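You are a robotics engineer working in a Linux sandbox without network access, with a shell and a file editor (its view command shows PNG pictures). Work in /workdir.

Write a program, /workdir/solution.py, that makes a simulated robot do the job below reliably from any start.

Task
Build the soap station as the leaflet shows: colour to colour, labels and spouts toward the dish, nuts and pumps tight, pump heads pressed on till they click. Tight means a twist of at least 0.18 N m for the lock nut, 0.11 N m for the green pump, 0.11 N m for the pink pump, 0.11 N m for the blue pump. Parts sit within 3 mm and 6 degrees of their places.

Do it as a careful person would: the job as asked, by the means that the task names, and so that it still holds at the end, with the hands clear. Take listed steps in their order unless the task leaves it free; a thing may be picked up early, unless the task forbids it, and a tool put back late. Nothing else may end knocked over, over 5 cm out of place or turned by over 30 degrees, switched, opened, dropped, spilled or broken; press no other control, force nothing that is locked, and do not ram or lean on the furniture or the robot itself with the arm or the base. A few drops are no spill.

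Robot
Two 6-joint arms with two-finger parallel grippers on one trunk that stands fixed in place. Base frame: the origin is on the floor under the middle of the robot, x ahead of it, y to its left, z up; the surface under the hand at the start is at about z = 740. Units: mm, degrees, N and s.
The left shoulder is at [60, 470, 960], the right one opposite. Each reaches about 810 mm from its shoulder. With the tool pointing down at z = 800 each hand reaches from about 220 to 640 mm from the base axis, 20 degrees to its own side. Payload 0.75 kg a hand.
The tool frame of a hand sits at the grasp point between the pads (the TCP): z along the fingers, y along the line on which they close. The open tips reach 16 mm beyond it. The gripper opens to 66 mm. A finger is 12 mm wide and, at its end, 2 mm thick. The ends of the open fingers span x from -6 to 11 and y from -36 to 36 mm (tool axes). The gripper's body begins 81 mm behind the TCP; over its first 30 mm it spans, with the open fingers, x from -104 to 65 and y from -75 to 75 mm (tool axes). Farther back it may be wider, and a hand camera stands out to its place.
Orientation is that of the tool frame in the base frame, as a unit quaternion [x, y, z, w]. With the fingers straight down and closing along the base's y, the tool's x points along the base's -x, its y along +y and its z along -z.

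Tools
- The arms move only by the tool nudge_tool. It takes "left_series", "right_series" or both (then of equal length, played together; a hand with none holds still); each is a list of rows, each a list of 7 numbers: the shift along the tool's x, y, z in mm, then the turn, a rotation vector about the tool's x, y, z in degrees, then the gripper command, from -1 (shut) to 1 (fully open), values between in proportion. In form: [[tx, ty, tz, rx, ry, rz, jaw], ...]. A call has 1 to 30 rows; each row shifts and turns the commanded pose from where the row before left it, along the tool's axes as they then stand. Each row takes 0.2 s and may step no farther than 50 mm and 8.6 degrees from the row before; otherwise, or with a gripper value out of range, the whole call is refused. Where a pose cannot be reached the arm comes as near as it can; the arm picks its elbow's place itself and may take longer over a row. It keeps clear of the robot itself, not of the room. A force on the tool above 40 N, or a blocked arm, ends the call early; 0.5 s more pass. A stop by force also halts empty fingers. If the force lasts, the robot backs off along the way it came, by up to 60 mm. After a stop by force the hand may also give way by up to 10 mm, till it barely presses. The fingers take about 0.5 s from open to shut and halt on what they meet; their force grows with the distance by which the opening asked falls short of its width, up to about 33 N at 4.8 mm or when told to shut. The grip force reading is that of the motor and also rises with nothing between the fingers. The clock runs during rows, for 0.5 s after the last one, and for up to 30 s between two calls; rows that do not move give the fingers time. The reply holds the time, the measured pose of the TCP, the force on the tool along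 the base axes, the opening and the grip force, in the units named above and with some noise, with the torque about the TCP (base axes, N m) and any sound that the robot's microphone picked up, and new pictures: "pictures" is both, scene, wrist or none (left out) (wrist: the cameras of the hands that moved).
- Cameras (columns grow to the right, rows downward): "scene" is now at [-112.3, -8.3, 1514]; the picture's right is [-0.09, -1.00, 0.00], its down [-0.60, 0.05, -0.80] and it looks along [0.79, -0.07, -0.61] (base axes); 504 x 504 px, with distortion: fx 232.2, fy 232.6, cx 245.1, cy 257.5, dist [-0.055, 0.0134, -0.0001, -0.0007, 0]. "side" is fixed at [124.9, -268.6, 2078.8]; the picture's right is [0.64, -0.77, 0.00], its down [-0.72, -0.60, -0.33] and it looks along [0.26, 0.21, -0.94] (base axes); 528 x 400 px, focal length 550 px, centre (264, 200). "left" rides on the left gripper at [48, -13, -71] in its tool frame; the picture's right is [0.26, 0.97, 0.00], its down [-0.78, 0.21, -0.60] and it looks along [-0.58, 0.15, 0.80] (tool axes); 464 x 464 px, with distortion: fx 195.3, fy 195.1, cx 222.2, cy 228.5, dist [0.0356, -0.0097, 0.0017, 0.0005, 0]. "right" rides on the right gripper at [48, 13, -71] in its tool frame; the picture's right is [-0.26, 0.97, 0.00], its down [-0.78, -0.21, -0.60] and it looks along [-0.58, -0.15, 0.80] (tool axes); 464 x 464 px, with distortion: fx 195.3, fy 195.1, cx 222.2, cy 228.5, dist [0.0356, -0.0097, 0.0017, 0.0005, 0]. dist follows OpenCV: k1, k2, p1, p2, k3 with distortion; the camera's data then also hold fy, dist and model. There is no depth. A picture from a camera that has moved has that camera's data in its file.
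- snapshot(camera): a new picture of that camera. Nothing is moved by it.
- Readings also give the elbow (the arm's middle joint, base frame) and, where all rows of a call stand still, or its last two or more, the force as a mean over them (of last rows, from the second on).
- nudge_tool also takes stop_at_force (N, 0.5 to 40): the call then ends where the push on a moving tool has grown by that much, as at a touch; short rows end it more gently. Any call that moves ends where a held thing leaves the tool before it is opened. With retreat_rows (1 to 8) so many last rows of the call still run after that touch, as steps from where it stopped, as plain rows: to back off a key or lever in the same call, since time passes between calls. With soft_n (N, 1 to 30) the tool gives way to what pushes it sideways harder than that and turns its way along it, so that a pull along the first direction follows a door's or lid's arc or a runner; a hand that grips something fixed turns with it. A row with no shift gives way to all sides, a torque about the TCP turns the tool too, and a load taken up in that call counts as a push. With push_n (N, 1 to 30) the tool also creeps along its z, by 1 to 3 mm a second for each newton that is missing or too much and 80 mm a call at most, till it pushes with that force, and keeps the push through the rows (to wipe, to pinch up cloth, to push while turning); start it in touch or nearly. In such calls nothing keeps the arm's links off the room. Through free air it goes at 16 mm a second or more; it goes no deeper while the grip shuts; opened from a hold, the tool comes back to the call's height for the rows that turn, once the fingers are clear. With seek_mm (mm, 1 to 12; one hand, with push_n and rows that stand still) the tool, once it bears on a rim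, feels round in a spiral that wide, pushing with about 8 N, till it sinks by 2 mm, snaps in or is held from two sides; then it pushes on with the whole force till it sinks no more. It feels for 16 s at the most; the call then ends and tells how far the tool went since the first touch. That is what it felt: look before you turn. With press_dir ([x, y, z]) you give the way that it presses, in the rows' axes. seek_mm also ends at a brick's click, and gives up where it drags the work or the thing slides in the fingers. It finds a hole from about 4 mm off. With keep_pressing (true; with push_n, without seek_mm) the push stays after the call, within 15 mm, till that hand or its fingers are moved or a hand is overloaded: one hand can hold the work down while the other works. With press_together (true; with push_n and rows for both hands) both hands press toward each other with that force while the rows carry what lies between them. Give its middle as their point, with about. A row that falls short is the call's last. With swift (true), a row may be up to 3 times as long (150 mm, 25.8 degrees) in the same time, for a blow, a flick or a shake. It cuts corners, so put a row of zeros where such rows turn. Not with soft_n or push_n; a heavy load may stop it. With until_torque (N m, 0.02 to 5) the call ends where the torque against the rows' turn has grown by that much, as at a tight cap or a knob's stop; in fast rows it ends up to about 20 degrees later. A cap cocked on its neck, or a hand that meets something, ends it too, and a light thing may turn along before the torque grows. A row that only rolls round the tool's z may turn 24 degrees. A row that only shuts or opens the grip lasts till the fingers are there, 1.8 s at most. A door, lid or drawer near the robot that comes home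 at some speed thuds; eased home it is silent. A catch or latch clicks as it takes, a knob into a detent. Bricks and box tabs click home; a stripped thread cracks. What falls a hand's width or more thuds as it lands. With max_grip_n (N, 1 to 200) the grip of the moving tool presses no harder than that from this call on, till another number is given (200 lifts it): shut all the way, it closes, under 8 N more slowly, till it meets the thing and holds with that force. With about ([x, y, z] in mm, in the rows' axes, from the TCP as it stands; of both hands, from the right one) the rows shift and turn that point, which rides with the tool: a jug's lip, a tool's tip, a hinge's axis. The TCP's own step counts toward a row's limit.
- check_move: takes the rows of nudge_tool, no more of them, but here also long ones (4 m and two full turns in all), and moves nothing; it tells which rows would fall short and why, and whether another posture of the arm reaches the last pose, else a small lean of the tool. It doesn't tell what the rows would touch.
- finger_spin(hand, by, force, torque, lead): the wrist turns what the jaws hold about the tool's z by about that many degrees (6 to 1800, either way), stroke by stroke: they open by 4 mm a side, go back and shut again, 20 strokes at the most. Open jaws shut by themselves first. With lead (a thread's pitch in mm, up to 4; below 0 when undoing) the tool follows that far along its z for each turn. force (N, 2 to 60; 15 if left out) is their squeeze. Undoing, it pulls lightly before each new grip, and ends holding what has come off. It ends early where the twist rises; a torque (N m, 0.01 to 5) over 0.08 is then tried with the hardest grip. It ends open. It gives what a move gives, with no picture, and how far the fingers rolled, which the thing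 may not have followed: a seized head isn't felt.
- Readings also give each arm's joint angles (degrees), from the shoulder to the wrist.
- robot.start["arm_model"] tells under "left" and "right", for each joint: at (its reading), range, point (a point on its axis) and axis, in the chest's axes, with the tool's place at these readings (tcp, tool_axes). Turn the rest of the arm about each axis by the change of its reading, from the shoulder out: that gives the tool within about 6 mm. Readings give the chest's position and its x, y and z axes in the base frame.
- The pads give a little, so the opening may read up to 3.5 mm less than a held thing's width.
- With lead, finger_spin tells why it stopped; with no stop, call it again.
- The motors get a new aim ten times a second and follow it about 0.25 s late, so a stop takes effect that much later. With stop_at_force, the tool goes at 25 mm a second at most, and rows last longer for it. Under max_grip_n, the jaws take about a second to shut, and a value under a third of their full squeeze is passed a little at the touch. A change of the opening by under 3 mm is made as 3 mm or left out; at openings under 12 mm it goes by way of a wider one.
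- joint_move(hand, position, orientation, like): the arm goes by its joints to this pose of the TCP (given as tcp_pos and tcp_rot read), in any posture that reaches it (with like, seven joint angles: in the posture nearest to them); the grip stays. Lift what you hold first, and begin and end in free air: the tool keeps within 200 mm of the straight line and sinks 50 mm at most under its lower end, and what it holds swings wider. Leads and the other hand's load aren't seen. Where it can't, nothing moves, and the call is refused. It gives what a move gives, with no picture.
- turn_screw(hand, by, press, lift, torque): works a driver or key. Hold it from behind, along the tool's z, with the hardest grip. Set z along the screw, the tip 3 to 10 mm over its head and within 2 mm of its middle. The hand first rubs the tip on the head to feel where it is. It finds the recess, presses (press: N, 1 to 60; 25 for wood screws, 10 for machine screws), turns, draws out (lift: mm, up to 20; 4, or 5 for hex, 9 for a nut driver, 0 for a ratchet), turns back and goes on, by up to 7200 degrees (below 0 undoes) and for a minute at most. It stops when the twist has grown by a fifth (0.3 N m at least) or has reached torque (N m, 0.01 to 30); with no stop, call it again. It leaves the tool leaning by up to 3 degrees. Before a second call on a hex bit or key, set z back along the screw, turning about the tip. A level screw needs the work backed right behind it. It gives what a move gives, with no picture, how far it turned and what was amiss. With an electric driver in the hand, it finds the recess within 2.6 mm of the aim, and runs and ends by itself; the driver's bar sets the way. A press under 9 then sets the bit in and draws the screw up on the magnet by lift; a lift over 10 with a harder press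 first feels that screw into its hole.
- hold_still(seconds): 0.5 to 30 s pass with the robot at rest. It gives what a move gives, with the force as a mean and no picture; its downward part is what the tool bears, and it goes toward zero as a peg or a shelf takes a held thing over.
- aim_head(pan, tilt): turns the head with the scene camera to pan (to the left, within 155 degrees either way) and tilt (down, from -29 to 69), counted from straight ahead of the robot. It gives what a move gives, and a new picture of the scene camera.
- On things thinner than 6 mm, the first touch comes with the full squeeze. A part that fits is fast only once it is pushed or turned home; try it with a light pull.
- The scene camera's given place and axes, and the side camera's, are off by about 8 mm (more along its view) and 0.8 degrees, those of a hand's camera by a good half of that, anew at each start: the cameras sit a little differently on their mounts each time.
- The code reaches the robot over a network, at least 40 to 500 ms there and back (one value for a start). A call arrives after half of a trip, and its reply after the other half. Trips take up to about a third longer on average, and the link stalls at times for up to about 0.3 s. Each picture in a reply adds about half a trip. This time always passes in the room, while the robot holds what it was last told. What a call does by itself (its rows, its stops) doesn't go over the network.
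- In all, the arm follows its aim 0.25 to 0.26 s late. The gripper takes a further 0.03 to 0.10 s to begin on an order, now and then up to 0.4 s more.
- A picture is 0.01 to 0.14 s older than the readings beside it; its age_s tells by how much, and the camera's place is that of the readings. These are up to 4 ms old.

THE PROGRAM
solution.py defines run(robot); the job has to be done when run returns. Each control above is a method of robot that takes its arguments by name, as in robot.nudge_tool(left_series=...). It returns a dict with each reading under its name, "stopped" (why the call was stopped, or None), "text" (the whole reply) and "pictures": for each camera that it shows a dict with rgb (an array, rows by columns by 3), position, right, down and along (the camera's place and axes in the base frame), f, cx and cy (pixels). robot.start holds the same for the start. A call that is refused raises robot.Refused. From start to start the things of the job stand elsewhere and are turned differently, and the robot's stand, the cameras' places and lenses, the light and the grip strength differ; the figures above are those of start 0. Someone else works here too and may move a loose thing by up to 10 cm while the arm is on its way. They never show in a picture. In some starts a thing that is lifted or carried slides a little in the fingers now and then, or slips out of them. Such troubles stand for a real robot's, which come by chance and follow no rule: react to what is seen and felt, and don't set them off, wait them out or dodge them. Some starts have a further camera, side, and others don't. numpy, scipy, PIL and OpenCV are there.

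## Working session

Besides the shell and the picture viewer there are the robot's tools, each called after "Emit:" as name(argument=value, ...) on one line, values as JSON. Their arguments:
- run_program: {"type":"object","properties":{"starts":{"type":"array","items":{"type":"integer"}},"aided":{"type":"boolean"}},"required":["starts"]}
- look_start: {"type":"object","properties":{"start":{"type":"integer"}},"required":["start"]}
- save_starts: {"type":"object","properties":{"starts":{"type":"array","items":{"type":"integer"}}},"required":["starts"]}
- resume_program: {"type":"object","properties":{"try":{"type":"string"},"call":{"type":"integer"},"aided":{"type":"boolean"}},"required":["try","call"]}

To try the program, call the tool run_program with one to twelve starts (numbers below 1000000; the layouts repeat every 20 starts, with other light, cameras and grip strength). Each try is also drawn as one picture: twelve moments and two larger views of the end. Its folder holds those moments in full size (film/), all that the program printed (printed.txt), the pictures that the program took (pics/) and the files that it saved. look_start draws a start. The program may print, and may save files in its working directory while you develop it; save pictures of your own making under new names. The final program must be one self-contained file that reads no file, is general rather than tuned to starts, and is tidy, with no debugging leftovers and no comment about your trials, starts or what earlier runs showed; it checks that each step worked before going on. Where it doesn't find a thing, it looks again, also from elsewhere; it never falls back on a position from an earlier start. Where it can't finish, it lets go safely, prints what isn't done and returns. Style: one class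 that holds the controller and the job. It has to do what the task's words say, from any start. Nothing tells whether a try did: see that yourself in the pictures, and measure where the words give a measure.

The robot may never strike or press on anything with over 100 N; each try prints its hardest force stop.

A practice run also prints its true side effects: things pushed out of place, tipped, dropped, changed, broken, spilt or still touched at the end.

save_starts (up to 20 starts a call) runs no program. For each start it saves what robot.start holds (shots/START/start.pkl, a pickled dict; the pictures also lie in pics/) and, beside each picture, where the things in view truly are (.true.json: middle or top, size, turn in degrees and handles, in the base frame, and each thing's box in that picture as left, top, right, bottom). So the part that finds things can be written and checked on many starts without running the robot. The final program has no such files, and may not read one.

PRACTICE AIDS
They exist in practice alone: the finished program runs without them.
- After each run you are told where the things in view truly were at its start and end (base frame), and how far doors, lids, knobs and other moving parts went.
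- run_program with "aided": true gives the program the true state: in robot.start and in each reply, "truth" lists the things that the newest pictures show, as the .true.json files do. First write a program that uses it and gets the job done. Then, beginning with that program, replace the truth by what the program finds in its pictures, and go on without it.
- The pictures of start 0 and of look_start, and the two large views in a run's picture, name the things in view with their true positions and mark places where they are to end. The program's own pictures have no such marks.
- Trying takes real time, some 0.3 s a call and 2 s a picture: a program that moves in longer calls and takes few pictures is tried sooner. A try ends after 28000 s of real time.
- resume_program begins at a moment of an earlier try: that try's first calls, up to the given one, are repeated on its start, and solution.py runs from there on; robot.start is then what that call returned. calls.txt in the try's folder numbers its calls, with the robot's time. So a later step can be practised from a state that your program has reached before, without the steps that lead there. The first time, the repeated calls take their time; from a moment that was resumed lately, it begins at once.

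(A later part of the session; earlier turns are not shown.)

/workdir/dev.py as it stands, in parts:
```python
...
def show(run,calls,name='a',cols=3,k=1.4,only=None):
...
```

Emit:
run_program(starts=[335,332,355,340,344,349])

```text
start 335: the program ran to its end; ended at 2323 s after 880 calls; force stops 0; side effects: none; picture: runs/048_start335/film.png
truly, at the start (base frame, mm): soap station stand middle [523.0, 45.0, 800.0], turned 20.0 degrees; drip dish middle [483.0, -154.0, 752.0], turned -7.0 degrees; drip grid middle [474.0, -228.0, 754.0], turned -7.0 degrees; lock bar middle [515.0, -306.0, 760.0], turned -7.0 degrees; green pump bottle middle [562.0, 251.0, 800.0], turned -90.0 degrees; pink pump bottle middle [576.0, 402.0, 800.0], turned -116.0 degrees; blue pump bottle middle [562.0, 325.0, 800.0], turned -90.0 degrees; lock nut middle [612.0, -182.0, 753.0], turned -180.0 degrees; lock nut middle [584.0, -227.0, 753.0], turned 96.0 degrees; green pump middle [490.0, 325.0, 802.0], turned -90.0 degrees; green pump head middle [417.0, 250.0, 753.0], turned -25.0 degrees; pink pump middle [490.0, 251.0, 802.0], turned -90.0 degrees; pink pump head middle [417.0, 324.0, 753.0], turned -25.0 degrees; blue pump middle [490.0, 399.0, 802.0], turned -90.0 degrees; blue pump head middle [417.0, 398.0, 753.0], turned -25.0 degrees; pump bottle tray middle [526.0, 325.0, 779.0], turned -90.0 degrees
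truly, at the end (base frame, mm): soap station stand middle [429.0, 78.0, 800.0], turned 76.0 degrees; drip dish middle [462.0, 69.0, 760.0], turned 75.0 degrees; drip grid middle [461.0, 69.0, 766.0], turned 75.0 degrees; lock bar middle [395.0, 86.0, 841.0], turned 75.0 degrees; green pump bottle middle [381.0, 31.0, 808.0], turned 74.0 degrees; pink pump bottle middle [395.0, 86.0, 808.0], turned 76.0 degrees; blue pump bottle middle [409.0, 141.0, 808.0], turned 76.0 degrees; lock nut middle [422.0, 189.0, 855.0], turned 74.0 degrees; lock nut middle [369.0, -16.0, 855.0], turned 108.0 degrees; green pump middle [381.0, 31.0, 833.0], turned -150.0 degrees; green pump head middle [402.0, 26.0, 885.0], turned 77.0 degrees; pink pump middle [395.0, 86.0, 833.0], turned -119.0 degrees; pink pump head middle [415.0, 81.0, 886.0], turned 76.0 degrees; blue pump middle [409.0, 141.0, 833.0], turned -119.0 degrees; blue pump head middle [430.0, 135.0, 885.0], turned 76.0 degrees; pump bottle tray middle [526.0, 327.0, 779.0], turned -89.0 degrees
The soap station is built.

start 332: the program ran to its end; ended at 1359 s after 378 calls; force stops 0; side effects: none; picture: runs/048_start332/film.png
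truly, at the start (base frame, mm): soap station stand middle [470.0, 78.0, 800.0], turned -92.0 degrees; drip dish middle [426.0, -100.0, 752.0], turned 0.0 degrees; drip grid middle [426.0, -175.0, 754.0], turned 0.0 degrees; lock bar middle [476.0, -247.0, 760.0], turned 0.0 degrees; green pump bottle middle [512.0, 301.0, 800.0], turned -90.0 degrees; pink pump bottle middle [512.0, 449.0, 800.0], turned -90.0 degrees; blue pump bottle middle [512.0, 375.0, 800.0], turned -90.0 degrees; lock nut middle [546.0, -105.0, 753.0], turned -90.0 degrees; lock nut middle [546.0, -173.0, 753.0], turned -90.0 degrees; green pump middle [440.0, 375.0, 802.0], turned -90.0 degrees; green pump head middle [367.0, 300.0, 753.0], turned -25.0 degrees; pink pump middle [440.0, 301.0, 802.0], turned -90.0 degrees; pink pump head middle [367.0, 374.0, 753.0], turned -25.0 degrees; blue pump middle [440.0, 449.0, 802.0], turned -90.0 degrees; blue pump head middle [367.0, 448.0, 753.0], turned -25.0 degrees; pump bottle tray middle [476.0, 375.0, 779.0], turned -90.0 degrees
truly, at the end (base frame, mm): soap station stand middle [490.0, 50.0, 800.0], turned -63.0 degrees; drip dish middle [358.0, 63.0, 762.0], turned 93.0 degrees; drip grid middle [433.0, -191.0, 754.0], turned -1.0 degrees; lock bar middle [482.0, -263.0, 760.0], turned -1.0 degrees; green pump bottle middle [512.0, 301.0, 800.0], turned -90.0 degrees; pink pump bottle middle [512.0, 449.0, 800.0], turned -90.0 degrees; blue pump bottle middle [512.0, 375.0, 800.0], turned -90.0 degrees; lock nut middle [554.0, -123.0, 753.0], turned -91.0 degrees; lock nut middle [553.0, -191.0, 753.0], turned -91.0 degrees; green pump middle [440.0, 375.0, 802.0], turned -90.0 degrees; green pump head middle [367.0, 300.0,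 753.0], turned -25.0 degrees; pink pump middle [440.0, 301.0, 802.0], turned -90.0 degrees; pink pump head middle [367.0, 374.0, 753.0], turned -25.0 degrees; blue pump middle [440.0, 449.0, 802.0], turned -90.0 degrees; blue pump head middle [367.0, 448.0, 753.0], turned -25.0 degrees; pump bottle tray middle [476.0, 375.0, 779.0], turned -90.0 degrees
Stopped: the dish was tried too often
Not done: put dish, put grid, put green bottle, put pink bottle, put blue bottle, put bar, put nut 1, put nut 2, screw nut 1, screw nut 2, put green pump, screw green pump, put pink pump, screw pink pump, put blue pump, screw blue pump, put green head, press green head, put pink head, press pink head, put blue head, press blue head, turn green head, turn pink head, turn blue head.

start 355: the program ran to its end; ended at 2096 s after 910 calls; force stops 0; side effects: none; picture: runs/048_start355/film.png
truly, at the start (base frame, mm): soap station stand middle [523.0, 45.0, 800.0], turned 20.0 degrees; drip dish middle [483.0, -154.0, 752.0], turned -7.0 degrees; drip grid middle [474.0, -228.0, 754.0], turned -7.0 degrees; lock bar middle [515.0, -306.0, 760.0], turned -7.0 degrees; green pump bottle middle [562.0, 251.0, 800.0], turned -90.0 degrees; pink pump bottle middle [576.0, 402.0, 800.0], turned -116.0 degrees; blue pump bottle middle [562.0, 325.0, 800.0], turned -90.0 degrees; lock nut middle [612.0, -182.0, 753.0], turned -180.0 degrees; lock nut middle [584.0, -227.0, 753.0], turned 96.0 degrees; green pump middle [490.0, 325.0, 802.0], turned -90.0 degrees; green pump head middle [417.0, 250.0, 753.0], turned -25.0 degrees; pink pump middle [490.0, 251.0, 802.0], turned -90.0 degrees; pink pump head middle [417.0, 324.0, 753.0], turned -25.0 degrees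; blue pump middle [490.0, 399.0, 802.0], turned -90.0 degrees; blue pump head middle [417.0, 398.0, 753.0], turned -25.0 degrees; pump bottle tray middle [526.0, 325.0, 779.0], turned -90.0 degrees
truly, at the end (base frame, mm): soap station stand middle [424.0, 83.0, 800.0], turned 80.0 degrees; drip dish middle [457.0, 77.0, 760.0], turned 80.0 degrees; drip grid middle [456.0, 77.0, 766.0], turned 80.0 degrees; lock bar middle [389.0, 89.0, 841.0], turned 80.0 degrees; green pump bottle middle [379.0, 33.0, 808.0], turned 80.0 degrees; pink pump bottle middle [389.0, 89.0, 808.0], turned 80.0 degrees; blue pump bottle middle [400.0, 145.0, 808.0], turned 80.0 degrees; lock nut middle [408.0, 194.0, 855.0], turned -178.0 degrees; lock nut middle [371.0, -15.0, 855.0], turned 83.0 degrees; green pump middle [379.0, 33.0, 833.0], turned -116.0 degrees; green pump head middle [400.0, 30.0, 885.0], turned 80.0 degrees; pink pump middle [389.0, 89.0, 833.0], turned -115.0 degrees; pink pump head middle [410.0, 86.0, 885.0], turned 80.0 degrees; blue pump middle [400.0, 145.0, 833.0], turned -115.0 degrees; blue pump head middle [420.0, 142.0, 887.0], turned 81.0 degrees; pump bottle tray middle [531.0, 329.0, 779.0], turned -90.0 degrees
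The soap station is built.

start 340: the program ran to its end; ended at 2688 s after 1140 calls; force stops 0; side effects: none; picture: runs/048_start340/film.png
truly, at the start (base frame, mm): soap station stand middle [522.0, 3.0, 800.0], turned 177.0 degrees; drip dish middle [488.0, -204.0, 752.0], turned -4.0 degrees; drip grid middle [484.0, -279.0, 754.0], turned -4.0 degrees; lock bar middle [529.0, -354.0, 760.0], turned -4.0 degrees; green pump bottle middle [562.0, 201.0, 800.0], turned -90.0 degrees; pink pump bottle middle [562.0, 349.0, 800.0], turned -90.0 degrees; blue pump bottle middle [562.0, 275.0, 800.0], turned -90.0 degrees; lock nut middle [608.0, -216.0, 753.0], turned -94.0 degrees; lock nut middle [604.0, -284.0, 753.0], turned -94.0 degrees; green pump middle [490.0, 275.0, 802.0], turned -90.0 degrees; green pump head middle [417.0, 200.0, 753.0], turned -25.0 degrees; pink pump middle [490.0, 201.0, 802.0], turned -90.0 degrees; pink pump head middle [417.0, 274.0, 753.0], turned -25.0 degrees; blue pump middle [490.0, 349.0, 802.0], turned -90.0 degrees; blue pump head middle [417.0, 348.0, 753.0], turned -25.0 degrees; pump bottle tray middle [526.0, 275.0, 779.0], turned -90.0 degrees
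truly, at the end (base frame, mm): soap station stand middle [428.0, 33.0, 800.0], turned 82.0 degrees; drip dish middle [463.0, 29.0, 760.0], turned 82.0 degrees; drip grid middle [463.0, 30.0, 766.0], turned -98.0 degrees; lock bar middle [394.0, 38.0, 841.0], turned 82.0 degrees; green pump bottle middle [386.0, -18.0, 808.0], turned 81.0 degrees; pink pump bottle middle [394.0, 38.0, 808.0], turned 84.0 degrees; blue pump bottle middle [401.0, 95.0, 808.0], turned 84.0 degrees; lock nut middle [408.0, 143.0, 855.0], turned -34.0 degrees; lock nut middle [379.0, -67.0, 855.0], turned -104.0 degrees; green pump middle [386.0, -18.0, 833.0], turned -145.0 degrees; green pump head middle [407.0, -21.0, 885.0], turned 83.0 degrees; pink pump middle [394.0, 38.0, 833.0], turned -127.0 degrees; pink pump head middle [415.0, 35.0, 886.0], turned 82.0 degrees; blue pump middle [401.0, 95.0, 833.0], turned -110.0 degrees; blue pump head middle [422.0, 92.0, 886.0], turned 82.0 degrees; pump bottle tray middle [534.0, 273.0, 779.0], turned -91.0 degrees
The soap station is built.

start 344: the program ran to its end; ended at 2628 s after 937 calls; force stops 10, the hardest at 51 N; side effects: ss tray l is still touched; ss head1 is still touched; picture: runs/048_start344/film.png
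truly, at the start (base frame, mm): soap station stand middle [436.0, 143.0, 800.0], turned 26.0 degrees; drip dish middle [376.0, -50.0, 752.0], turned 0.0 degrees; drip grid middle [376.0, -125.0, 754.0], turned 0.0 degrees; lock bar middle [426.0, -197.0, 760.0], turned 0.0 degrees; green pump bottle middle [462.0, 351.0, 800.0], turned -90.0 degrees; pink pump bottle middle [462.0, 499.0, 800.0], turned -90.0 degrees; blue pump bottle middle [462.0, 425.0, 800.0], turned -90.0 degrees; lock nut middle [516.0, -58.0, 753.0], turned 120.0 degrees; lock nut middle [496.0, -123.0, 753.0], turned -90.0 degrees; green pump middle [390.0, 425.0, 802.0], turned -90.0 degrees; green pump head middle [317.0, 350.0, 753.0], turned -25.0 degrees; pink pump middle [390.0, 351.0, 802.0], turned -90.0 degrees; pink pump head middle [317.0, 424.0, 753.0], turned -25.0 degrees; blue pump middle [390.0, 499.0, 802.0], turned -90.0 degrees; blue pump head middle [317.0, 498.0, 753.0], turned -25.0 degrees; pump bottle tray middle [426.0, 425.0, 779.0], turned -90.0 degrees
truly, at the end (base frame, mm): soap station stand middle [339.0, 117.0, 800.0], turned -86.0 degrees; drip dish middle [306.0, 116.0, 760.0], turned 94.0 degrees; drip grid middle [306.0, 116.0, 766.0], turned 94.0 degrees; lock bar middle [374.0, 119.0, 841.0], turned 94.0 degrees; green pump bottle middle [370.0, 177.0, 808.0], turned -85.0 degrees; pink pump bottle middle [374.0, 119.0, 808.0], turned -86.0 degrees; blue pump bottle middle [378.0, 63.0, 808.0], turned -87.0 degrees; lock nut middle [366.0, 226.0, 855.0], turned 75.0 degrees; lock nut middle [381.0, 14.0, 855.0], turned -64.0 degrees; green pump middle [370.0, 177.0, 833.0], turned -121.0 degrees; green pump head middle [349.0, 174.0, 886.0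], turned -82.0 degrees; pink pump middle [374.0, 119.0, 833.0], turned -123.0 degrees; pink pump head middle [319.0, 429.0, 766.0], turned -34.0 degrees; blue pump middle [378.0, 63.0, 833.0], turned -157.0 degrees; blue pump head middle [342.0, 497.0, 753.0], turned -25.0 degrees; pump bottle tray middle [450.0, 424.0, 779.0], turned -90.0 degrees
Stopped: the pink head was tried too often
The hands could not be cleared: the left arm was stopped: stopped in row 5 (left hand): the force on the tool passed its limit at 51 N (the readings are from after the stop); the commanded pose is now the measured one
Not done: put pink head, press pink head, put blue head, press blue head, turn green head, turn pink head, turn blue head.

start 349: the program ran to its end; ended at 2421 s after 1023 calls; force stops 0; side effects: none; picture: runs/048_start349/film.png
truly, at the start (base frame, mm): soap station stand middle [441.0, 12.0, 800.0], turned 101.0 degrees; drip dish middle [376.0, -200.0, 752.0], turned 0.0 degrees; drip grid middle [376.0, -275.0, 754.0], turned 0.0 degrees; lock bar middle [426.0, -347.0, 760.0], turned 0.0 degrees; green pump bottle middle [462.0, 201.0, 800.0], turned -90.0 degrees; pink pump bottle middle [462.0, 349.0, 800.0], turned -90.0 degrees; blue pump bottle middle [462.0, 275.0, 800.0], turned -90.0 degrees; lock nut middle [496.0, -205.0, 753.0], turned -90.0 degrees; lock nut middle [496.0, -273.0, 753.0], turned -90.0 degrees; green pump middle [390.0, 275.0, 802.0], turned -90.0 degrees; green pump head middle [317.0, 200.0, 753.0], turned -25.0 degrees; pink pump middle [390.0, 201.0, 802.0], turned -90.0 degrees; pink pump head middle [317.0, 274.0, 753.0], turned -25.0 degrees; blue pump middle [390.0, 349.0, 802.0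], turned -90.0 degrees; blue pump head middle [317.0, 348.0, 753.0], turned -25.0 degrees; pump bottle tray middle [426.0, 275.0, 779.0], turned -90.0 degrees
truly, at the end (base frame, mm): soap station stand middle [334.0, 37.0, 800.0], turned 83.0 degrees; drip dish middle [367.0, 32.0, 760.0], turned 84.0 degrees; drip grid middle [366.0, 32.0, 766.0], turned -96.0 degrees; lock bar middle [300.0, 41.0, 841.0], turned 83.0 degrees; green pump bottle middle [293.0, -16.0, 808.0], turned 82.0 degrees; pink pump bottle middle [299.0, 41.0, 808.0], turned 85.0 degrees; blue pump bottle middle [306.0, 97.0, 808.0], turned 83.0 degrees; lock nut middle [311.0, 146.0, 855.0], turned -86.0 degrees; lock nut middle [287.0, -65.0, 855.0], turned -70.0 degrees; green pump middle [293.0, -16.0, 833.0], turned -164.0 degrees; green pump head middle [314.0, -18.0, 886.0], turned 84.0 degrees; pink pump middle [299.0, 41.0, 833.0], turned -111.0 degrees; pink pump head middle [320.0, 38.0, 885.0], turned 82.0 degrees; blue pump middle [306.0, 97.0, 833.0], turned -125.0 degrees; blue pump head middle [327.0, 94.0, 885.0], turned 83.0 degrees; pump bottle tray middle [433.0, 273.0, 779.0], turned -92.0 degrees
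The soap station is built.
```

```bash
cd /workdir; python tr.py 048_start332 26 380 | grep -v "locate .* tray" | cut -c1-170 | head -120
```

```text
26 ===== surveyed
26 plan dish 3.2 right 40
35 gripped dish 42.9 of 44 [-0.3 -0.2 1.1 0 -0.2 0.1]
43 hover [0.2 -0.1 10.6 0.4 -0.3 0.2] >8 >6.5 >6.1 >6.2 >6.3
49 nudge_tool {'the right tool went since the first touch': [1.5, -1.5, -1.6]}
50 sought [2.8 -4.8 5 -0.2 -2.4 2]
51 nudge_tool {'the right tool went since the first touch': [-0.2, -2.2, -0.9]}
52 sought [1.2 -5.8 4.1 -1.6 -3.4 1.1]
58 hover [0.5 1.8 7.9 -0.1 0.1 0.3] >6.2 >6.6 >5.8 >6
63 STOPPED nudge_tool stopped in row 2 (right hand): it sank and bears again, or is held from two sides; the commanded pose is now the measured one
63 nudge_tool {'the right tool went since the first touch': [-3.8, -1.5, -6.1]}
64 sought [4 0 1.9 -0.8 -1.9 0.5]
65 down [4 -0.5 5.9 -0.8 0.1 0.5]
71 hover [-1.6 0.1 10.8 0.6 0.1 0] >7 >6.4 >6.5 >6.6
76 STOPPED nudge_tool stopped in row 2 (right hand): it sank and bears again, or is held from two sides; the commanded pose is now the measured one
76 nudge_tool {'the right tool went since the first touch': [-6.4, -6.3, -6]}
77 sought [-3.4 1.5 4.3 -0.8 -1.7 0.7]
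78 STOPPED nudge_tool stopped in row 2 (right hand): it sank and bears again, or is held from two sides; the commanded pose is now the measured one
78 nudge_tool {'the right tool went since the first touch': [-2.5, -2.1, -1.3]}
79 sought [-1.3 0.6 4.3 -3.9 -4.9 0.5]
82 fit dish FAR share 0.75 n 55 off 3.2 [4.9 1.3 -16.3 1.5 3.9 0.7]
86 hover [0.7 0.2 9.7 -0.3 0.1 0.2] >6.4 >3.7 >1.5 >-1.3
91 down [-0.7 1.2 -6.2 -0.1 0.7 0.7]
93 left [0 -4 -0.7 0.2 -0.1 1.5]
93 ===== put dish
96 fit dish BAD share 0.42 n 37 off 1.7 [0.2 0.8 -0.7 -0.1 0 0.2]
97 fit dish BAD share 0.43 n 42 off 3.4 [-0.6 1.9 -1.2 -0.2 0.1 0.1]
97 confirm dish share 0.46 [-2.8 -5.6 -1.3 0.1 -0.3 1.8] share 0.79 [-6.9 -5.9 -2.2 -8 -0.5 1.6]
102 confirm dish share 0.44 [-2 -5.7 -1.4 0.1 -0.2 1.7] share 0.67 [-2 -6 -1.1 -5.5 -0.4 1.7]
102 locate dish share 0.54 n 356 [421.8 65.6 745.9 0.3 -0.6 90] 0
102 locate dish share 0.52 n 347 [422.5 67.6 749.1 -0.5 -0.8 90.1] 8
102 locate dish share 0.94 n 616 [431.7 61.1 759.8 -0.3 0 91.2] 14
102 locate dish share 0.93 n 612 [431.6 61.1 760.3 -0.3 0.1 91.1] 21
102 locate dish share 0.63 n 420 [427.2 62.5 765.1 0.5 2.4 90.4] 28
102 ===== put dish
102 plan dish 1.8 left 10
103 fit dish SLID share 0.85 n 90 off 2.7 [-10.4 6.4 -1.1 -0.2 3 -0.9]
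111 fit dish BAD share 0.46 n 41 off 1.1 [-0.1 0.4 0 0 0 0]
113 gripped dish 8.9 of 44 [0.3 1.6 0.3 0.2 -0.1 -0.1]
113 TROUBLE the dish is not in the fingers
124 locate dish share 0.47 n 145 [418.4 -82.4 740.4 -0.2 -0.3 -0.1] 0
124 locate dish share 0.50 n 196 [428.3 113.8 760.7 -0.6 0.2 90] 14
124 locate dish share 0.51 n 199 [358.9 62.1 766.6 0 -0.5 93.8] 21
124 locate dish share 0.51 n 202 [358.9 62.2 767.8 0 -0.5 93.7] 28
129 locate dish share 0.44 n 126 [423.2 76.4 742.1 0.1 -0.1 89.8] 0
129 locate dish share 0.43 n 104 [363 52.5 751.5 -0.2 -0.1 93.7] 8
129 locate dish share 0.41 n 131 [439.5 119.1 758.8 0.2 0.1 90] 14
129 locate dish share 0.53 n 133 [358.5 62.1 766.4 0.1 -0.2 93.6] 21
129 locate dish share 0.52 n 129 [358.8 61.8 767.7 -0.1 0.2 93.6] 28
135 locate dish share 0.41 n 102 [367.1 52.7 750.4 0.1 0 93.7] 8
135 locate dish share 0.41 n 109 [429.9 20.2 758.5 -0.1 0 89.9] 14
135 locate dish share 0.50 n 131 [433 18.6 766.2 0.3 -0.2 89.8] 21
135 locate dish share 0.53 n 122 [386.5 64.5 768.5 0.1 -0.5 93.9] 28
141 locate dish share 0.50 n 116 [418.1 -83.7 739.1 -0.1 0 -0.6] 0
146 locate dish share 0.78 n 144 [710.1 180.9 745 0.1 0 90.8] 0
146 ===== put dish
146 TROUBLE the dish cannot be gripped
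155 locate dish share 0.86 n 117 [713.6 35.1 735.2 -0.3 0 90.5] 0
155 ===== put dish
155 TROUBLE the dish cannot be gripped
165 locate dish share 0.55 n 118 [587.6 -132.2 741.3 0.3 -0.1 90.6] 0
165 ===== put dish
165 stuck dish
165 ===== put dish
165 stuck dish
165 ===== put dish
166 TROUBLE the dish cannot be got at
182 locate dish share 0.50 n 194 [423.3 75 742 0.2 0.1 90] 0
182 locate dish share 0.57 n 122 [361.8 55.7 751.9 -0.2 0.2 93.5] 8
182 locate dish share 0.46 n 100 [360.1 66.5 755.9 0.5 -0.3 93.9] 14
182 locate dish share 0.77 n 163 [358.6 62.2 766.9 0 -0.1 93.7] 21
182 locate dish share 0.76 n 161 [358.9 61.8 768.2 -0.1 0.2 93.8] 28
182 ===== put dish
182 drag left 40 59.7 [21.6 35] 33 [466.7 71.2 740.1 0.1 0.1 -90.1] [525.5 23.9 740 0 0 0] [525.5 23.9 740 0 0 0]
190 gripped stand 59.9 of 59.7 [-0.3 0.1 -1.1 0.1 0.3 -0.1]
191 hauled 3.5 [1.8 -7.2 -1.2 -1.2 0 0.3] 65 61.8 [6.9, -4.4, -7.8]
192 hauled 3.4 [-0.9 -6.9 -1.2 -1.6 0.4 0.7] 68 64 [6.5, -3.5, -0.5]
195 fit stand SLID share 0.97 n 341 off 2.5 [0.4 5.6 -0.2 0 0.2 -11.4]
197 dragged [490.2 50.5 739.9 0 0.2 -62.6]
197 plan dish 2.7 left 20
209 gripped dish 14.8 of 44 [-3.1 0.6 -2.2 -0.8 -0.1 0.1]
209 TROUBLE the dish is not in the fingers
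220 locate dish share 0.61 n 217 [449.9 34.6 743 -0.2 -0.6 117.4] 0
220 locate dish share 0.60 n 213 [449.6 34.7 743.5 -0.3 -0.5 117.4] 8
220 locate dish share 0.39 n 145 [426.4 73.8 760.7 -0.2 -0.2 117.5] 14
220 locate dish share 0.57 n 228 [372.2 63.1 767.6 -0.3 -0.5 93.5] 21
220 locate dish share 0.56 n 226 [372.1 62.9 768.4 -0.5 -0.6 93.5] 28
225 locate dish share 0.23 n 74 [189.9 271.8 744.6 -0.1 0.4 90.6] 0
231 locate dish share 0.61 n 120 [450.4 34 742.8 0 0.1 117.3] 0
237 locate dish share 0.15 n 41 [236.2 -103.8 742.1 0.1 0 90.1] 0
242 locate dish share 0.43 n 156 [453.6 27.9 743.3 0 -0.2 117.5] 0
242 locate dish share 0.37 n 145 [441.1 65.7 759.2 -0.8 -0.1 117.2] 14
242 locate dish share 0.42 n 148 [472.7 1.6 763.4 0.1 0 117.5] 21
242 locate dish share 0.41 n 151 [482.4 46.9 768.3 0.1 0 117.4] 28
247 locate dish share 0.40 n 110 [368.9 28.5 742.7 0.1 -0.7 93.4] 0
253 locate dish share 0.32 n 88 [310.4 -249 742.6 -0.3 -0.2 90] 0
259 locate dish share 0.43 n 109 [346.4 52.8 740.7 -0.2 -0.1 93.7] 0
259 locate dish share 0.30 n 72 [358.8 46.6 753.2 0.2 -0.3 93.5] 8
259 locate dish share 0.59 n 155 [371.6 62.3 766.2 0.4 -0.1 93.4] 14
259 locate dish share 0.59 n 157 [372 62 767.3 0.3 -0.2 93.4] 21
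259 locate dish share 0.60 n 158 [372 62.6 767.7 0.1 -0.2 93.5] 28
265 locate dish share 0.61 n 149 [453.1 29.6 742.4 -0.8 -0.5 117.2] 0
265 ===== put dish
266 TROUBLE the dish cannot be got at
275 locate dish share 0.46 n 163 [453.9 27.7 742.8 -0.2 -0.3 117.4] 0
275 locate dish share 0.38 n 162 [356.1 43.5 752.5 2.1 2.2 93.5] 8
275 locate dish share 0.37 n 136 [450.6 40.1 761.8 0 -0.2 117.5] 14
275 locate dish share 0.44 n 190 [372.4 62.9 766.6 0.2 0.1 93.5] 21
275 locate dish share 0.45 n 193 [372.4 62.6 768 0 -0.3 93.5] 28
280 locate dish share 0.25 n 73 [372.5 341.7 744.4 -0.1 0.2 90.3] 0
280 locate dish share 0.47 n 81 [453.9 28.1 745.9 -0.3 -0.4 117.3] 8
280 locate dish share 0.50 n 128 [423.2 71.8 761.2 -0.9 0.5 117] 14
280 locate dish share 0.48 n 121 [372.2 62.5 767.5 0 0.1 93.5] 21
280 locate dish share 0.48 n 120 [372.3 62.6 768.3 -0.2 0 93.5] 28
286 locate dish share 0.41 n 158 [429.8 -140.5 741.5 0.1 -0.1 -0.4] 0
286 locate dish share 0.59 n 81 [362.3 72.9 754.4 0.2 0.2 93.7] 8
286 locate dish share 0.61 n 83 [366.6 70.5 760 -0.1 0.2 93.6] 14
286 locate dish share 0.64 n 87 [370.4 63.7 765 -0.3 -0.1 93.5] 21
286 locate dish share 0.64 n 88 [372.3 61.5 767.5 -0.9 -0.2 93.7] 28
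292 locate dish share 0.51 n 129 [430.8 -107.2 739.1 -0.5 0.2 179.1] 0
```

```bash
cd /workdir && n=$(grep FORCED runs/048_start344/trace.txt | head -1 | awk '{print $1}'); python tr.py 048_start344 $n 2000 | grep -v "locate .* tray" | cut -c1-150 | head -130
```

```text
708 fit green pump SLID share 0.91 n 27 off 1.2 [0 -0.6 0.3 -0.1 0 0]
708 FORCED [-0.8 -6.5 0 -9.6 2.8 0]
710 fit green pump BAD share 0.04 n 0 off 0 [0 0 0 0 0 0]
710 hover [0.5 -0.8 15.9 0.1 -0.3 -0.3] >11.5 >11.5 >11.4 >11.5
715 STOPPED nudge_tool stopped in row 2 (left hand): it sank and bears again, or is held from two sides; the commanded pose is now the measured one
715 nudge_tool {'the left tool went since the first touch': [-5.9, -1.1, -6.4]}
716 sought [1.7 -6 5.4 1.5 -1 0.5]
717 down [4.7 -6.1 10.4 -0.1 -0.7 0.4]
718 STOPPED nudge_tool stopped in row 2 (left hand): it sank and bears again, or is held from two sides; the commanded pose is now the measured one
718 nudge_tool {'the left tool went since the first touch': [-2.6, 6.1, -6]}
719 sought [0.8 -6.3 4.9 0.9 -1.9 0.6]
720 down [3.1 -5.8 10.2 -0.2 -0.8 0.6]
723 fit green pump BAD share 0.30 n 4 off 0.3 [0 -0.1 -0.1 0 0 0]
724 fit green pump BAD share 0.26 n 3 off 0.1 [0 -0.1 -0.1 0 0 0]
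725 fit green pump BAD share 0.19 n 2 off 0.2 [0 0 0.1 0 0 0]
725 hover [-0.2 -0.6 15.6 0.3 0.5 0] >12.8 >9.5 >9.5 >9.4 >9.3
731 STOPPED nudge_tool stopped in row 2 (left hand): it sank and bears again, or is held from two sides; the commanded pose is now the measured one
731 nudge_tool {'the left tool went since the first touch': [-5.3, 0.5, -5]}
732 sought [0.7 -5.2 5 0.8 -0.1 0.2]
733 down [0.7 -5.5 5.2 -0.7 -0.2 0.3]
734 press 4 [-56.3 37.4 145.2] [-1.7, 2.8, 0.7]
735 press 8 [-56.8 37.3 145.1] [0.2, 1.9, 4.8]
736 press 12 [-57 37.4 144.8] [3.1, 2, 7]
737 press 16 [-57.5 37.4 144.7] [6.5, -2.1, 12.1]
738 press 20 [-58.4 35.6 142.8] [7.9, -1.3, 12.7]
739 nudge_tool {'heard': 'snap'}
739 press 24 [-58.9 34.4 139.3] [8.7, -1.5, 11.2]
742 left [0.1 -0.6 -0.7 -0.4 -0.2 4.1]
742 ===== put green head
742 plan pink head 1.7 left 0
750 gripped pink head 21.8 of 22.8 [0.4 -0.7 -0.9 0.1 0.1 -0.1]
752 FORCED [4.5 -4.4 0 1.8 -9.8 0]
755 hover [0.3 -0.3 15.4 0 0 0] >12.4 >12.1 >12.2 >12.1
760 nudge_tool {'the left tool went since the first touch': [-0.2, 0.9, 0]}
761 sought [0.8 -0.4 12.2 0.3 -0.1 -0.2]
764 hover [-0.9 -1.8 13.9 -0.1 -0.1 -0.2] >12.1 >12 >12 >12.2
769 nudge_tool {'the left tool went since the first touch': [-0.3, 0.7, -0.2]}
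770 sought [0.7 -0.4 12 0.7 -0.7 0.8]
773 hover [1 -0.9 18.5 -0.1 0.1 -0.2] >15.9 >11.9 >11.7 >11.8 >11.8
779 nudge_tool {'the left tool went since the first touch': [0.3, 0, -0.3]}
780 sought [3 0.4 11.6 0.7 -0.2 0.8]
783 hover [-1 0.1 14.3 0.1 0 0.3] >12.2 >12.2 >12 >12
788 nudge_tool {'the left tool went since the first touch': [0.3, -0.1, -0.4]}
789 sought [-1.5 1.3 11.6 0.6 -0.5 0.4]
790 TROUBLE the pink head does not go in
796 fit pink head FAR share 0.50 n 39 off 2.3 [-1.8 -5.3 11.4 3.4 -3.3 -2.7]
798 fit pink head BAD share 0.44 n 34 off 0.6 [0 -0.1 -0.1 -0.1 0 0.1]
798 ===== put pink head
798 give back pink head
805 STOPPED nudge_tool stopped in row 5 (left hand): the force on the tool passed its limit at 40 N (the readings are from after the stop); the comman
805 TROUBLE the left arm was stopped: stopped in row 5 (left hand): the force on the tool passed its limit at 40 N (the readings are from after the st
811 fit pink head BAD share 0.23 n 17 off 0.9 [0.7 1.1 -0.3 -1 0.7 0.6]
812 fit pink head BAD share 0.24 n 17 off 1.2 [0.9 1.3 1.1 -1 0.7 -0.1]
813 fit pink head BAD share 0.15 n 11 off 0.8 [-0.1 -0.2 1 -0.2 -0.1 -0.4]
813 ===== put pink head
813 give back pink head
815 fit pink head BAD share 0.24 n 18 off 0.8 [0.5 0.6 -0.3 -0.4 0.5 1]
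817 fit pink head BAD share 0.22 n 17 off 0.8 [0.6 0.7 -0.1 -0.5 0.6 0.9]
818 STOPPED nudge_tool stopped in row 5 (left hand): the force on the tool passed its limit at 40 N (the readings are from after the stop); the comman
818 TROUBLE the left arm was stopped: stopped in row 5 (left hand): the force on the tool passed its limit at 40 N (the readings are from after the st
824 fit pink head BAD share 0.27 n 20 off 1.4 [-0.2 0.5 0.8 0.1 -0.4 -3.1]
825 fit pink head FAR share 0.59 n 46 off 2.8 [-2.3 -0.3 0.6 -22.9 11.1 -6.8]
826 fit pink head BAD share 0.39 n 29 off 0.4 [-0.2 0 -0.1 0.2 0 -0.1]
826 ===== put pink head
826 give back pink head
831 STOPPED nudge_tool stopped in row 5 (left hand): the force on the tool passed its limit at 40 N (the readings are from after the stop); the comman
831 TROUBLE the left arm was stopped: stopped in row 5 (left hand): the force on the tool passed its limit at 40 N (the readings are from after the st
840 ===== put pink head
840 give back pink head
845 STOPPED nudge_tool stopped in row 5 (left hand): the force on the tool passed its limit at 43 N (the readings are from after the stop); the comman
845 TROUBLE the left arm was stopped: stopped in row 5 (left hand): the force on the tool passed its limit at 43 N (the readings are from after the st
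852 fit pink head BAD share 0.33 n 24 off 0.7 [0.1 -0.2 0.5 1.5 -0.4 0.2]
854 ===== put pink head
854 give back pink head
861 STOPPED nudge_tool stopped in row 6 (left hand): the force on the tool passed its limit at 45 N (the readings are from after the stop); the comman
861 TROUBLE the left arm was stopped: stopped in row 6 (left hand): the force on the tool passed its limit at 45 N (the readings are from after the st
869 ===== put pink head
869 give back pink head
875 STOPPED nudge_tool stopped in row 6 (left hand): the force on the tool passed its limit at 46 N (the readings are from after the stop); the comman
875 TROUBLE the left arm was stopped: stopped in row 6 (left hand): the force on the tool passed its limit at 46 N (the readings are from after the st
884 fit pink head BAD share 0.37 n 26 off 0.5 [-0.1 -0.2 0.1 0.3 0 0]
884 ===== put pink head
884 give back pink head
889 STOPPED nudge_tool stopped in row 5 (left hand): the force on the tool passed its limit at 40 N (the readings are from after the stop); the comman
889 TROUBLE the left arm was stopped: stopped in row 5 (left hand): the force on the tool passed its limit at 40 N (the readings are from after the st
898 ===== put pink head
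898 give back pink head
903 STOPPED nudge_tool stopped in row 5 (left hand): the force on the tool passed its limit at 40 N (the readings are from after the stop); the comman
903 TROUBLE the left arm was stopped: stopped in row 5 (left hand): the force on the tool passed its limit at 40 N (the readings are from after the st
911 ===== put pink head
911 give back pink head
913 fit pink head SLID share 0.74 n 55 off 1.3 [0.9 3.4 0.3 2.4 -1 0.2]
919 STOPPED nudge_tool stopped in row 5 (left hand): the force on the tool passed its limit at 47 N (the readings are from after the stop); the comman
919 TROUBLE the left arm was stopped: stopped in row 5 (left hand): the force on the tool passed its limit at 47 N (the readings are from after the st
927 ===== put pink head
929 give back pink head
937 STOPPED nudge_tool stopped in row 5 (left hand): the force on the tool passed its limit at 51 N (the readings are from after the stop); the comman
937 cpu 243
```

```bash
cd /workdir && python - <<'E'
from dev import *
show('048_start332',[38,43,58,71,82,86,93,96,103,110,111,114],cols=4,k=0.8)
E
python tr.py 048_start332 35 96 f | grep "fit" | cut -c1-120; sed -n 14,58p src/c_things.py
```

```text
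36 fit dish ok share 0.98 n 54 off 1.9 [0.1 -0.5 0.7 -0.6 0.1 -0.2]
38 fit stand ok share 0.97 n 138 off 0.9 [-0.4 -0.2 0.1 -0.1 0.1 0]
38 fit dish ok crept share 0.84 n 46 off 1.3 [-0.2 -0.2 0.7 -0.1 0.8 0.1]
40 fit stand ok share 0.97 n 154 off 0.7 [0 0 0.1 -0.1 0.1 0]
40 fit dish ok share 1.00 n 55 off 3.3 [0 0 -0.7 0.2 -0.6 -0.2]
42 fit stand ok share 0.95 n 169 off 1.2 [0.1 0.4 0.1 0 0.1 0]
42 fit dish ok share 1.00 n 55 off 1.2 [0 0 -0.2 0.1 -0.2 0]
43 fit stand ok share 0.95 n 157 off 0.8 [-0.1 -0.1 0.1 -0.1 0 0.1]
43 fit dish ok share 1.00 n 55 off 0.5 [0 0 -0.1 0.1 0 0]
54 fit stand ok crept share 0.94 n 150 off 2.2 [3.1 -0.9 -0.1 -0.1 0 0.7]
54 fit dish ok crept share 0.96 n 52 off 2.6 [-0.9 -0.2 1.2 -0.3 3.4 0.1]
56 fit stand ok share 0.94 n 144 off 0.4 [-0.1 -0.1 0.1 0 0.1 0]
56 fit dish ok share 0.93 n 50 off 0.4 [0 -0.1 0 0 0 0]
58 fit stand ok share 0.94 n 138 off 0.7 [0 -0.2 -0.1 -0.1 0 0]
58 fit dish ok share 0.94 n 51 off 0.2 [0.1 0 0 0 0 0]
68 fit stand ok share 0.92 n 159 off 1.8 [0.1 -0.5 0 0 0 0.2]
68 fit dish ok crept share 0.93 n 49 off 1.3 [-1.1 0 0.3 0 1.8 0]
70 fit stand ok share 0.93 n 149 off 1.2 [0.2 -0.2 0.2 0 0 0.1]
70 fit dish ok share 0.91 n 48 off 0.1 [0 0 0 0 0 0]
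71 fit stand ok share 0.92 n 150 off 1.2 [0 -0.3 -0.1 0 0 0.2]
71 fit dish ok share 0.92 n 48 off 0.1 [0 0 0 0 0 0]
82 fit stand ok crept share 0.94 n 130 off 3.2 [4.6 -1.8 0 0 0 1.2]
82 fit dish FAR share 0.75 n 55 off 3.2 [4.9 1.3 -16.3 1.5 3.9 0.7]
84 fit stand ok share 0.65 n 147 off 1 [0.3 0.3 0.1 0 0 -0.1]
84 fit dish ok crept share 0.73 n 52 off 2.6 [-0.6 1.1 -1.1 1.5 0.5 -1.5]
86 fit stand ok share 0.66 n 145 off 0.7 [0.1 0 -0.2 0 0 0.1]
86 fit dish ok share 0.66 n 47 off 0.7 [0 0.1 -0.1 -0.2 0 0]
93 fit stand ok share 0.97 n 300 off 0.6 [0 -0.1 0.1 -0.1 0 0]
93 fit dish ok crept share 0.82 n 65 off 4.1 [0 -4.1 -1 0.3 -0.1 1.6]
95 fit stand ok share 0.89 n 345 off 0.7 [0.2 -0.2 0.2 0 0 0]
95 fit dish ok share 0.55 n 31 off 2.5 [-2.5 -2.5 -0.3 -0.1 -0.2 0]
96 fit stand ok share 0.93 n 445 off 1.1 [-0.5 -0.3 0 0 0.1 0]
96 fit dish BAD share 0.42 n 37 off 1.7 [0.2 0.8 -0.7 -0.1 0 0.2]
    """One finger of the shut gripper, in the tool frame."""
    outline = np.array([(9.8, -0.8, 13.7), (-0.5, -0.8, 13.7), (20.75, 21, -39), (-23.85, 5.3, -55)])
    near, far, heel, root = outline * (1, side, 1)
    ridge, spine = near + np.outer((0.05, 0.7), heel - near), far + np.outer((0.04, 0.8), root - far)
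    edges = [edge(*ridge, unit((1, 0, -1)), unit((0.4, 0, 1)), DARK, step=1.5),
             edge(*spine, X, -X - 0.3 * side * Y, DARK, step=1.5),
             edge(near - X, far + X, -Z, Z - side * Y, DARK, step=1.5)]
    cuts = (((-0.5, 9.5), (-0.5, 2), TIP), ((-18.5, 20.5), (4, 21), -39))
    blade = [(x, side * y, z) for xs, ys, z in cuts for x in xs for y in ys]
    return shape(edges, [solid(blade), box((-24, 24), (side * 4, side * 26), (-81, -39))])


def stand_model():
    edges = [rectangle((-119.8, 119.8), (5.15, 64.85), 32, 1, BRIGHT, BRIGHT),
             edge((-119, -64.85, 18), (119, -64.85, 18), Z, -Y, BRIGHT, BRIGHT),
             rectangle((-76.25, 76.25), (-57.1, -10.8), 18, 1, FAINT, FAINT, hole=True)]
    edges += [rectangle((x - 22.95, x + 22.95), (ROW - 22.95, ROW + 22.95), 32, 1, BRIGHT, BRIGHT, hole=True)
              for x in POCKETS]
    solids = [box((-120, 120), (-65, 65), (4, 12)), box((-120, 120), (-65, -57), (4, 18)),
              box((-120, 120), (-11, 5), (4, 18)), box((-120, 120), (5, 12), (4, 32)),
              box((-120, 120), (58, 65), (4, 32))]
    for x in POSTS:
        s = np.sign(x)
        edges += [edge((s * 119.8, -64, 18), (s * 119.8, 4, 18), Z, s * X, BRIGHT, BRIGHT),
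                  barrel(x, ROW, (36, 95), 6, EITHER), barrel(x, ROW, (101, 116), 3.75, EITHER)]
        solids += [box((s * 76.3, s * 120), (-65, 5), (4, 18)), box((s * 80, s * 120), (5, 65), (4, 32)),
                   box((s * 23, s * 34), (5, 65), (4, 32)), cylinder(x, ROW, (32, 97), 6),
                   cylinder(x, ROW, (97, 119), 3.75)]
    return shape(edges, solids, period=360)


def dish_model():
    length, width = (-75, 75), (-22, 22)
    return shape([rectangle(length, width, 15.8, 1, BRIGHT, BRIGHT, radius=0.9, corner=6)],
                 [box(length, width, (0, 16))], period=180)


def grid_model():
    length, edges, solids = (-71, 71), [], [box((-71, 71), (-18, 18), (17, 20))]
    for s in (-1, 1):
        rail = sorted((s * 18, s * 15.6))
        edges += [edge((-70, s * 18, z), (70, s * 18, z), face * Z, s * Y, DARK, FAINT, step=4)
                  for z, face in ((20, 1), (0, -1))]
        edges += [corners(length, rail, (1, 16), DARK, step=1),
                  edge((s * 71, -18, 20), (s * 71, 18, 20), Z, s * X, EITHER, step=1.5)]Traceback (most recent call last):
  File "<stdin>", line 2, in <module>
  File "/workdir/dev.py", line 66, in show
    v=fitview(L,F[-1]); im=cv2.resize(v.rgb.clip(0,255).astype('uint8'),None,fx=k,fy=k,interpolation=cv2.INTER_CUBIC)
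  File "/workdir/dev.py", line 56, in fitview
    v=make_view(picture(L,f['call'],f['arm'])); v.arm=Record(width=f['width'],mount=f['mount']); SoapStation.cover(None,v); v.pose=f['cam']; return v
                                                                                                 ~~~~~~~~~~~~~~~~~^^^^^^^^
TypeError: SoapStation.cover() takes 1 positional argument but 2 were given
```

View /workdir/v/a.png

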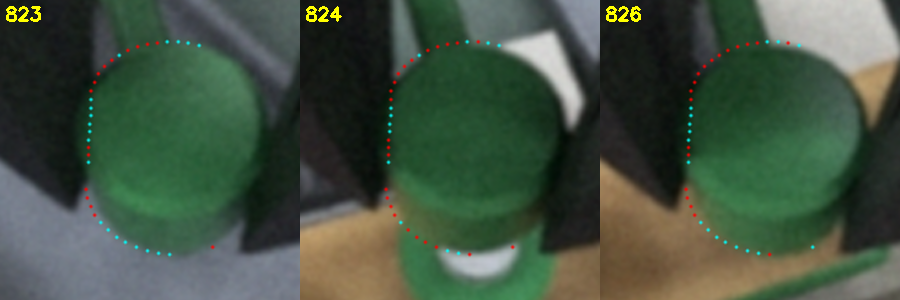

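```bash
cd /workdir && sed -i 's/SoapStation.cover(None,v)/SoapStation.cover(v)/' dev.py && python - <<'E'
from dev import *
show('048_start332',[36,43,58,71,82,86,93,96,103,110,111,117],cols=4,k=0.8)
E
grep -H " plan dish\| hover\|===== put dish" runs/04[028]*/trace.txt | awk '/plan dish/{printf "\n%s %s t%s ",substr($1,6,12),$(NF-1),$NF; on=1} /hover/&&on{printf "H"} /=====/{on=0}' | grep -v " H$"
```

```text
040_start243 right t30 HHHH
040_start243 right t30 
040_start249 right t10 HHHH
040_start252 right t40 HH
040_start253 right t10 HH
040_start257 right t30 HHHH
042_start261 right t10 HHH
042_start271 right t40 HH
048_start332 right t40 HHHH
048_start332 left t10 
048_start332 left t20 
048_start335 right t40 HH
048_start340 right t40 HH
```

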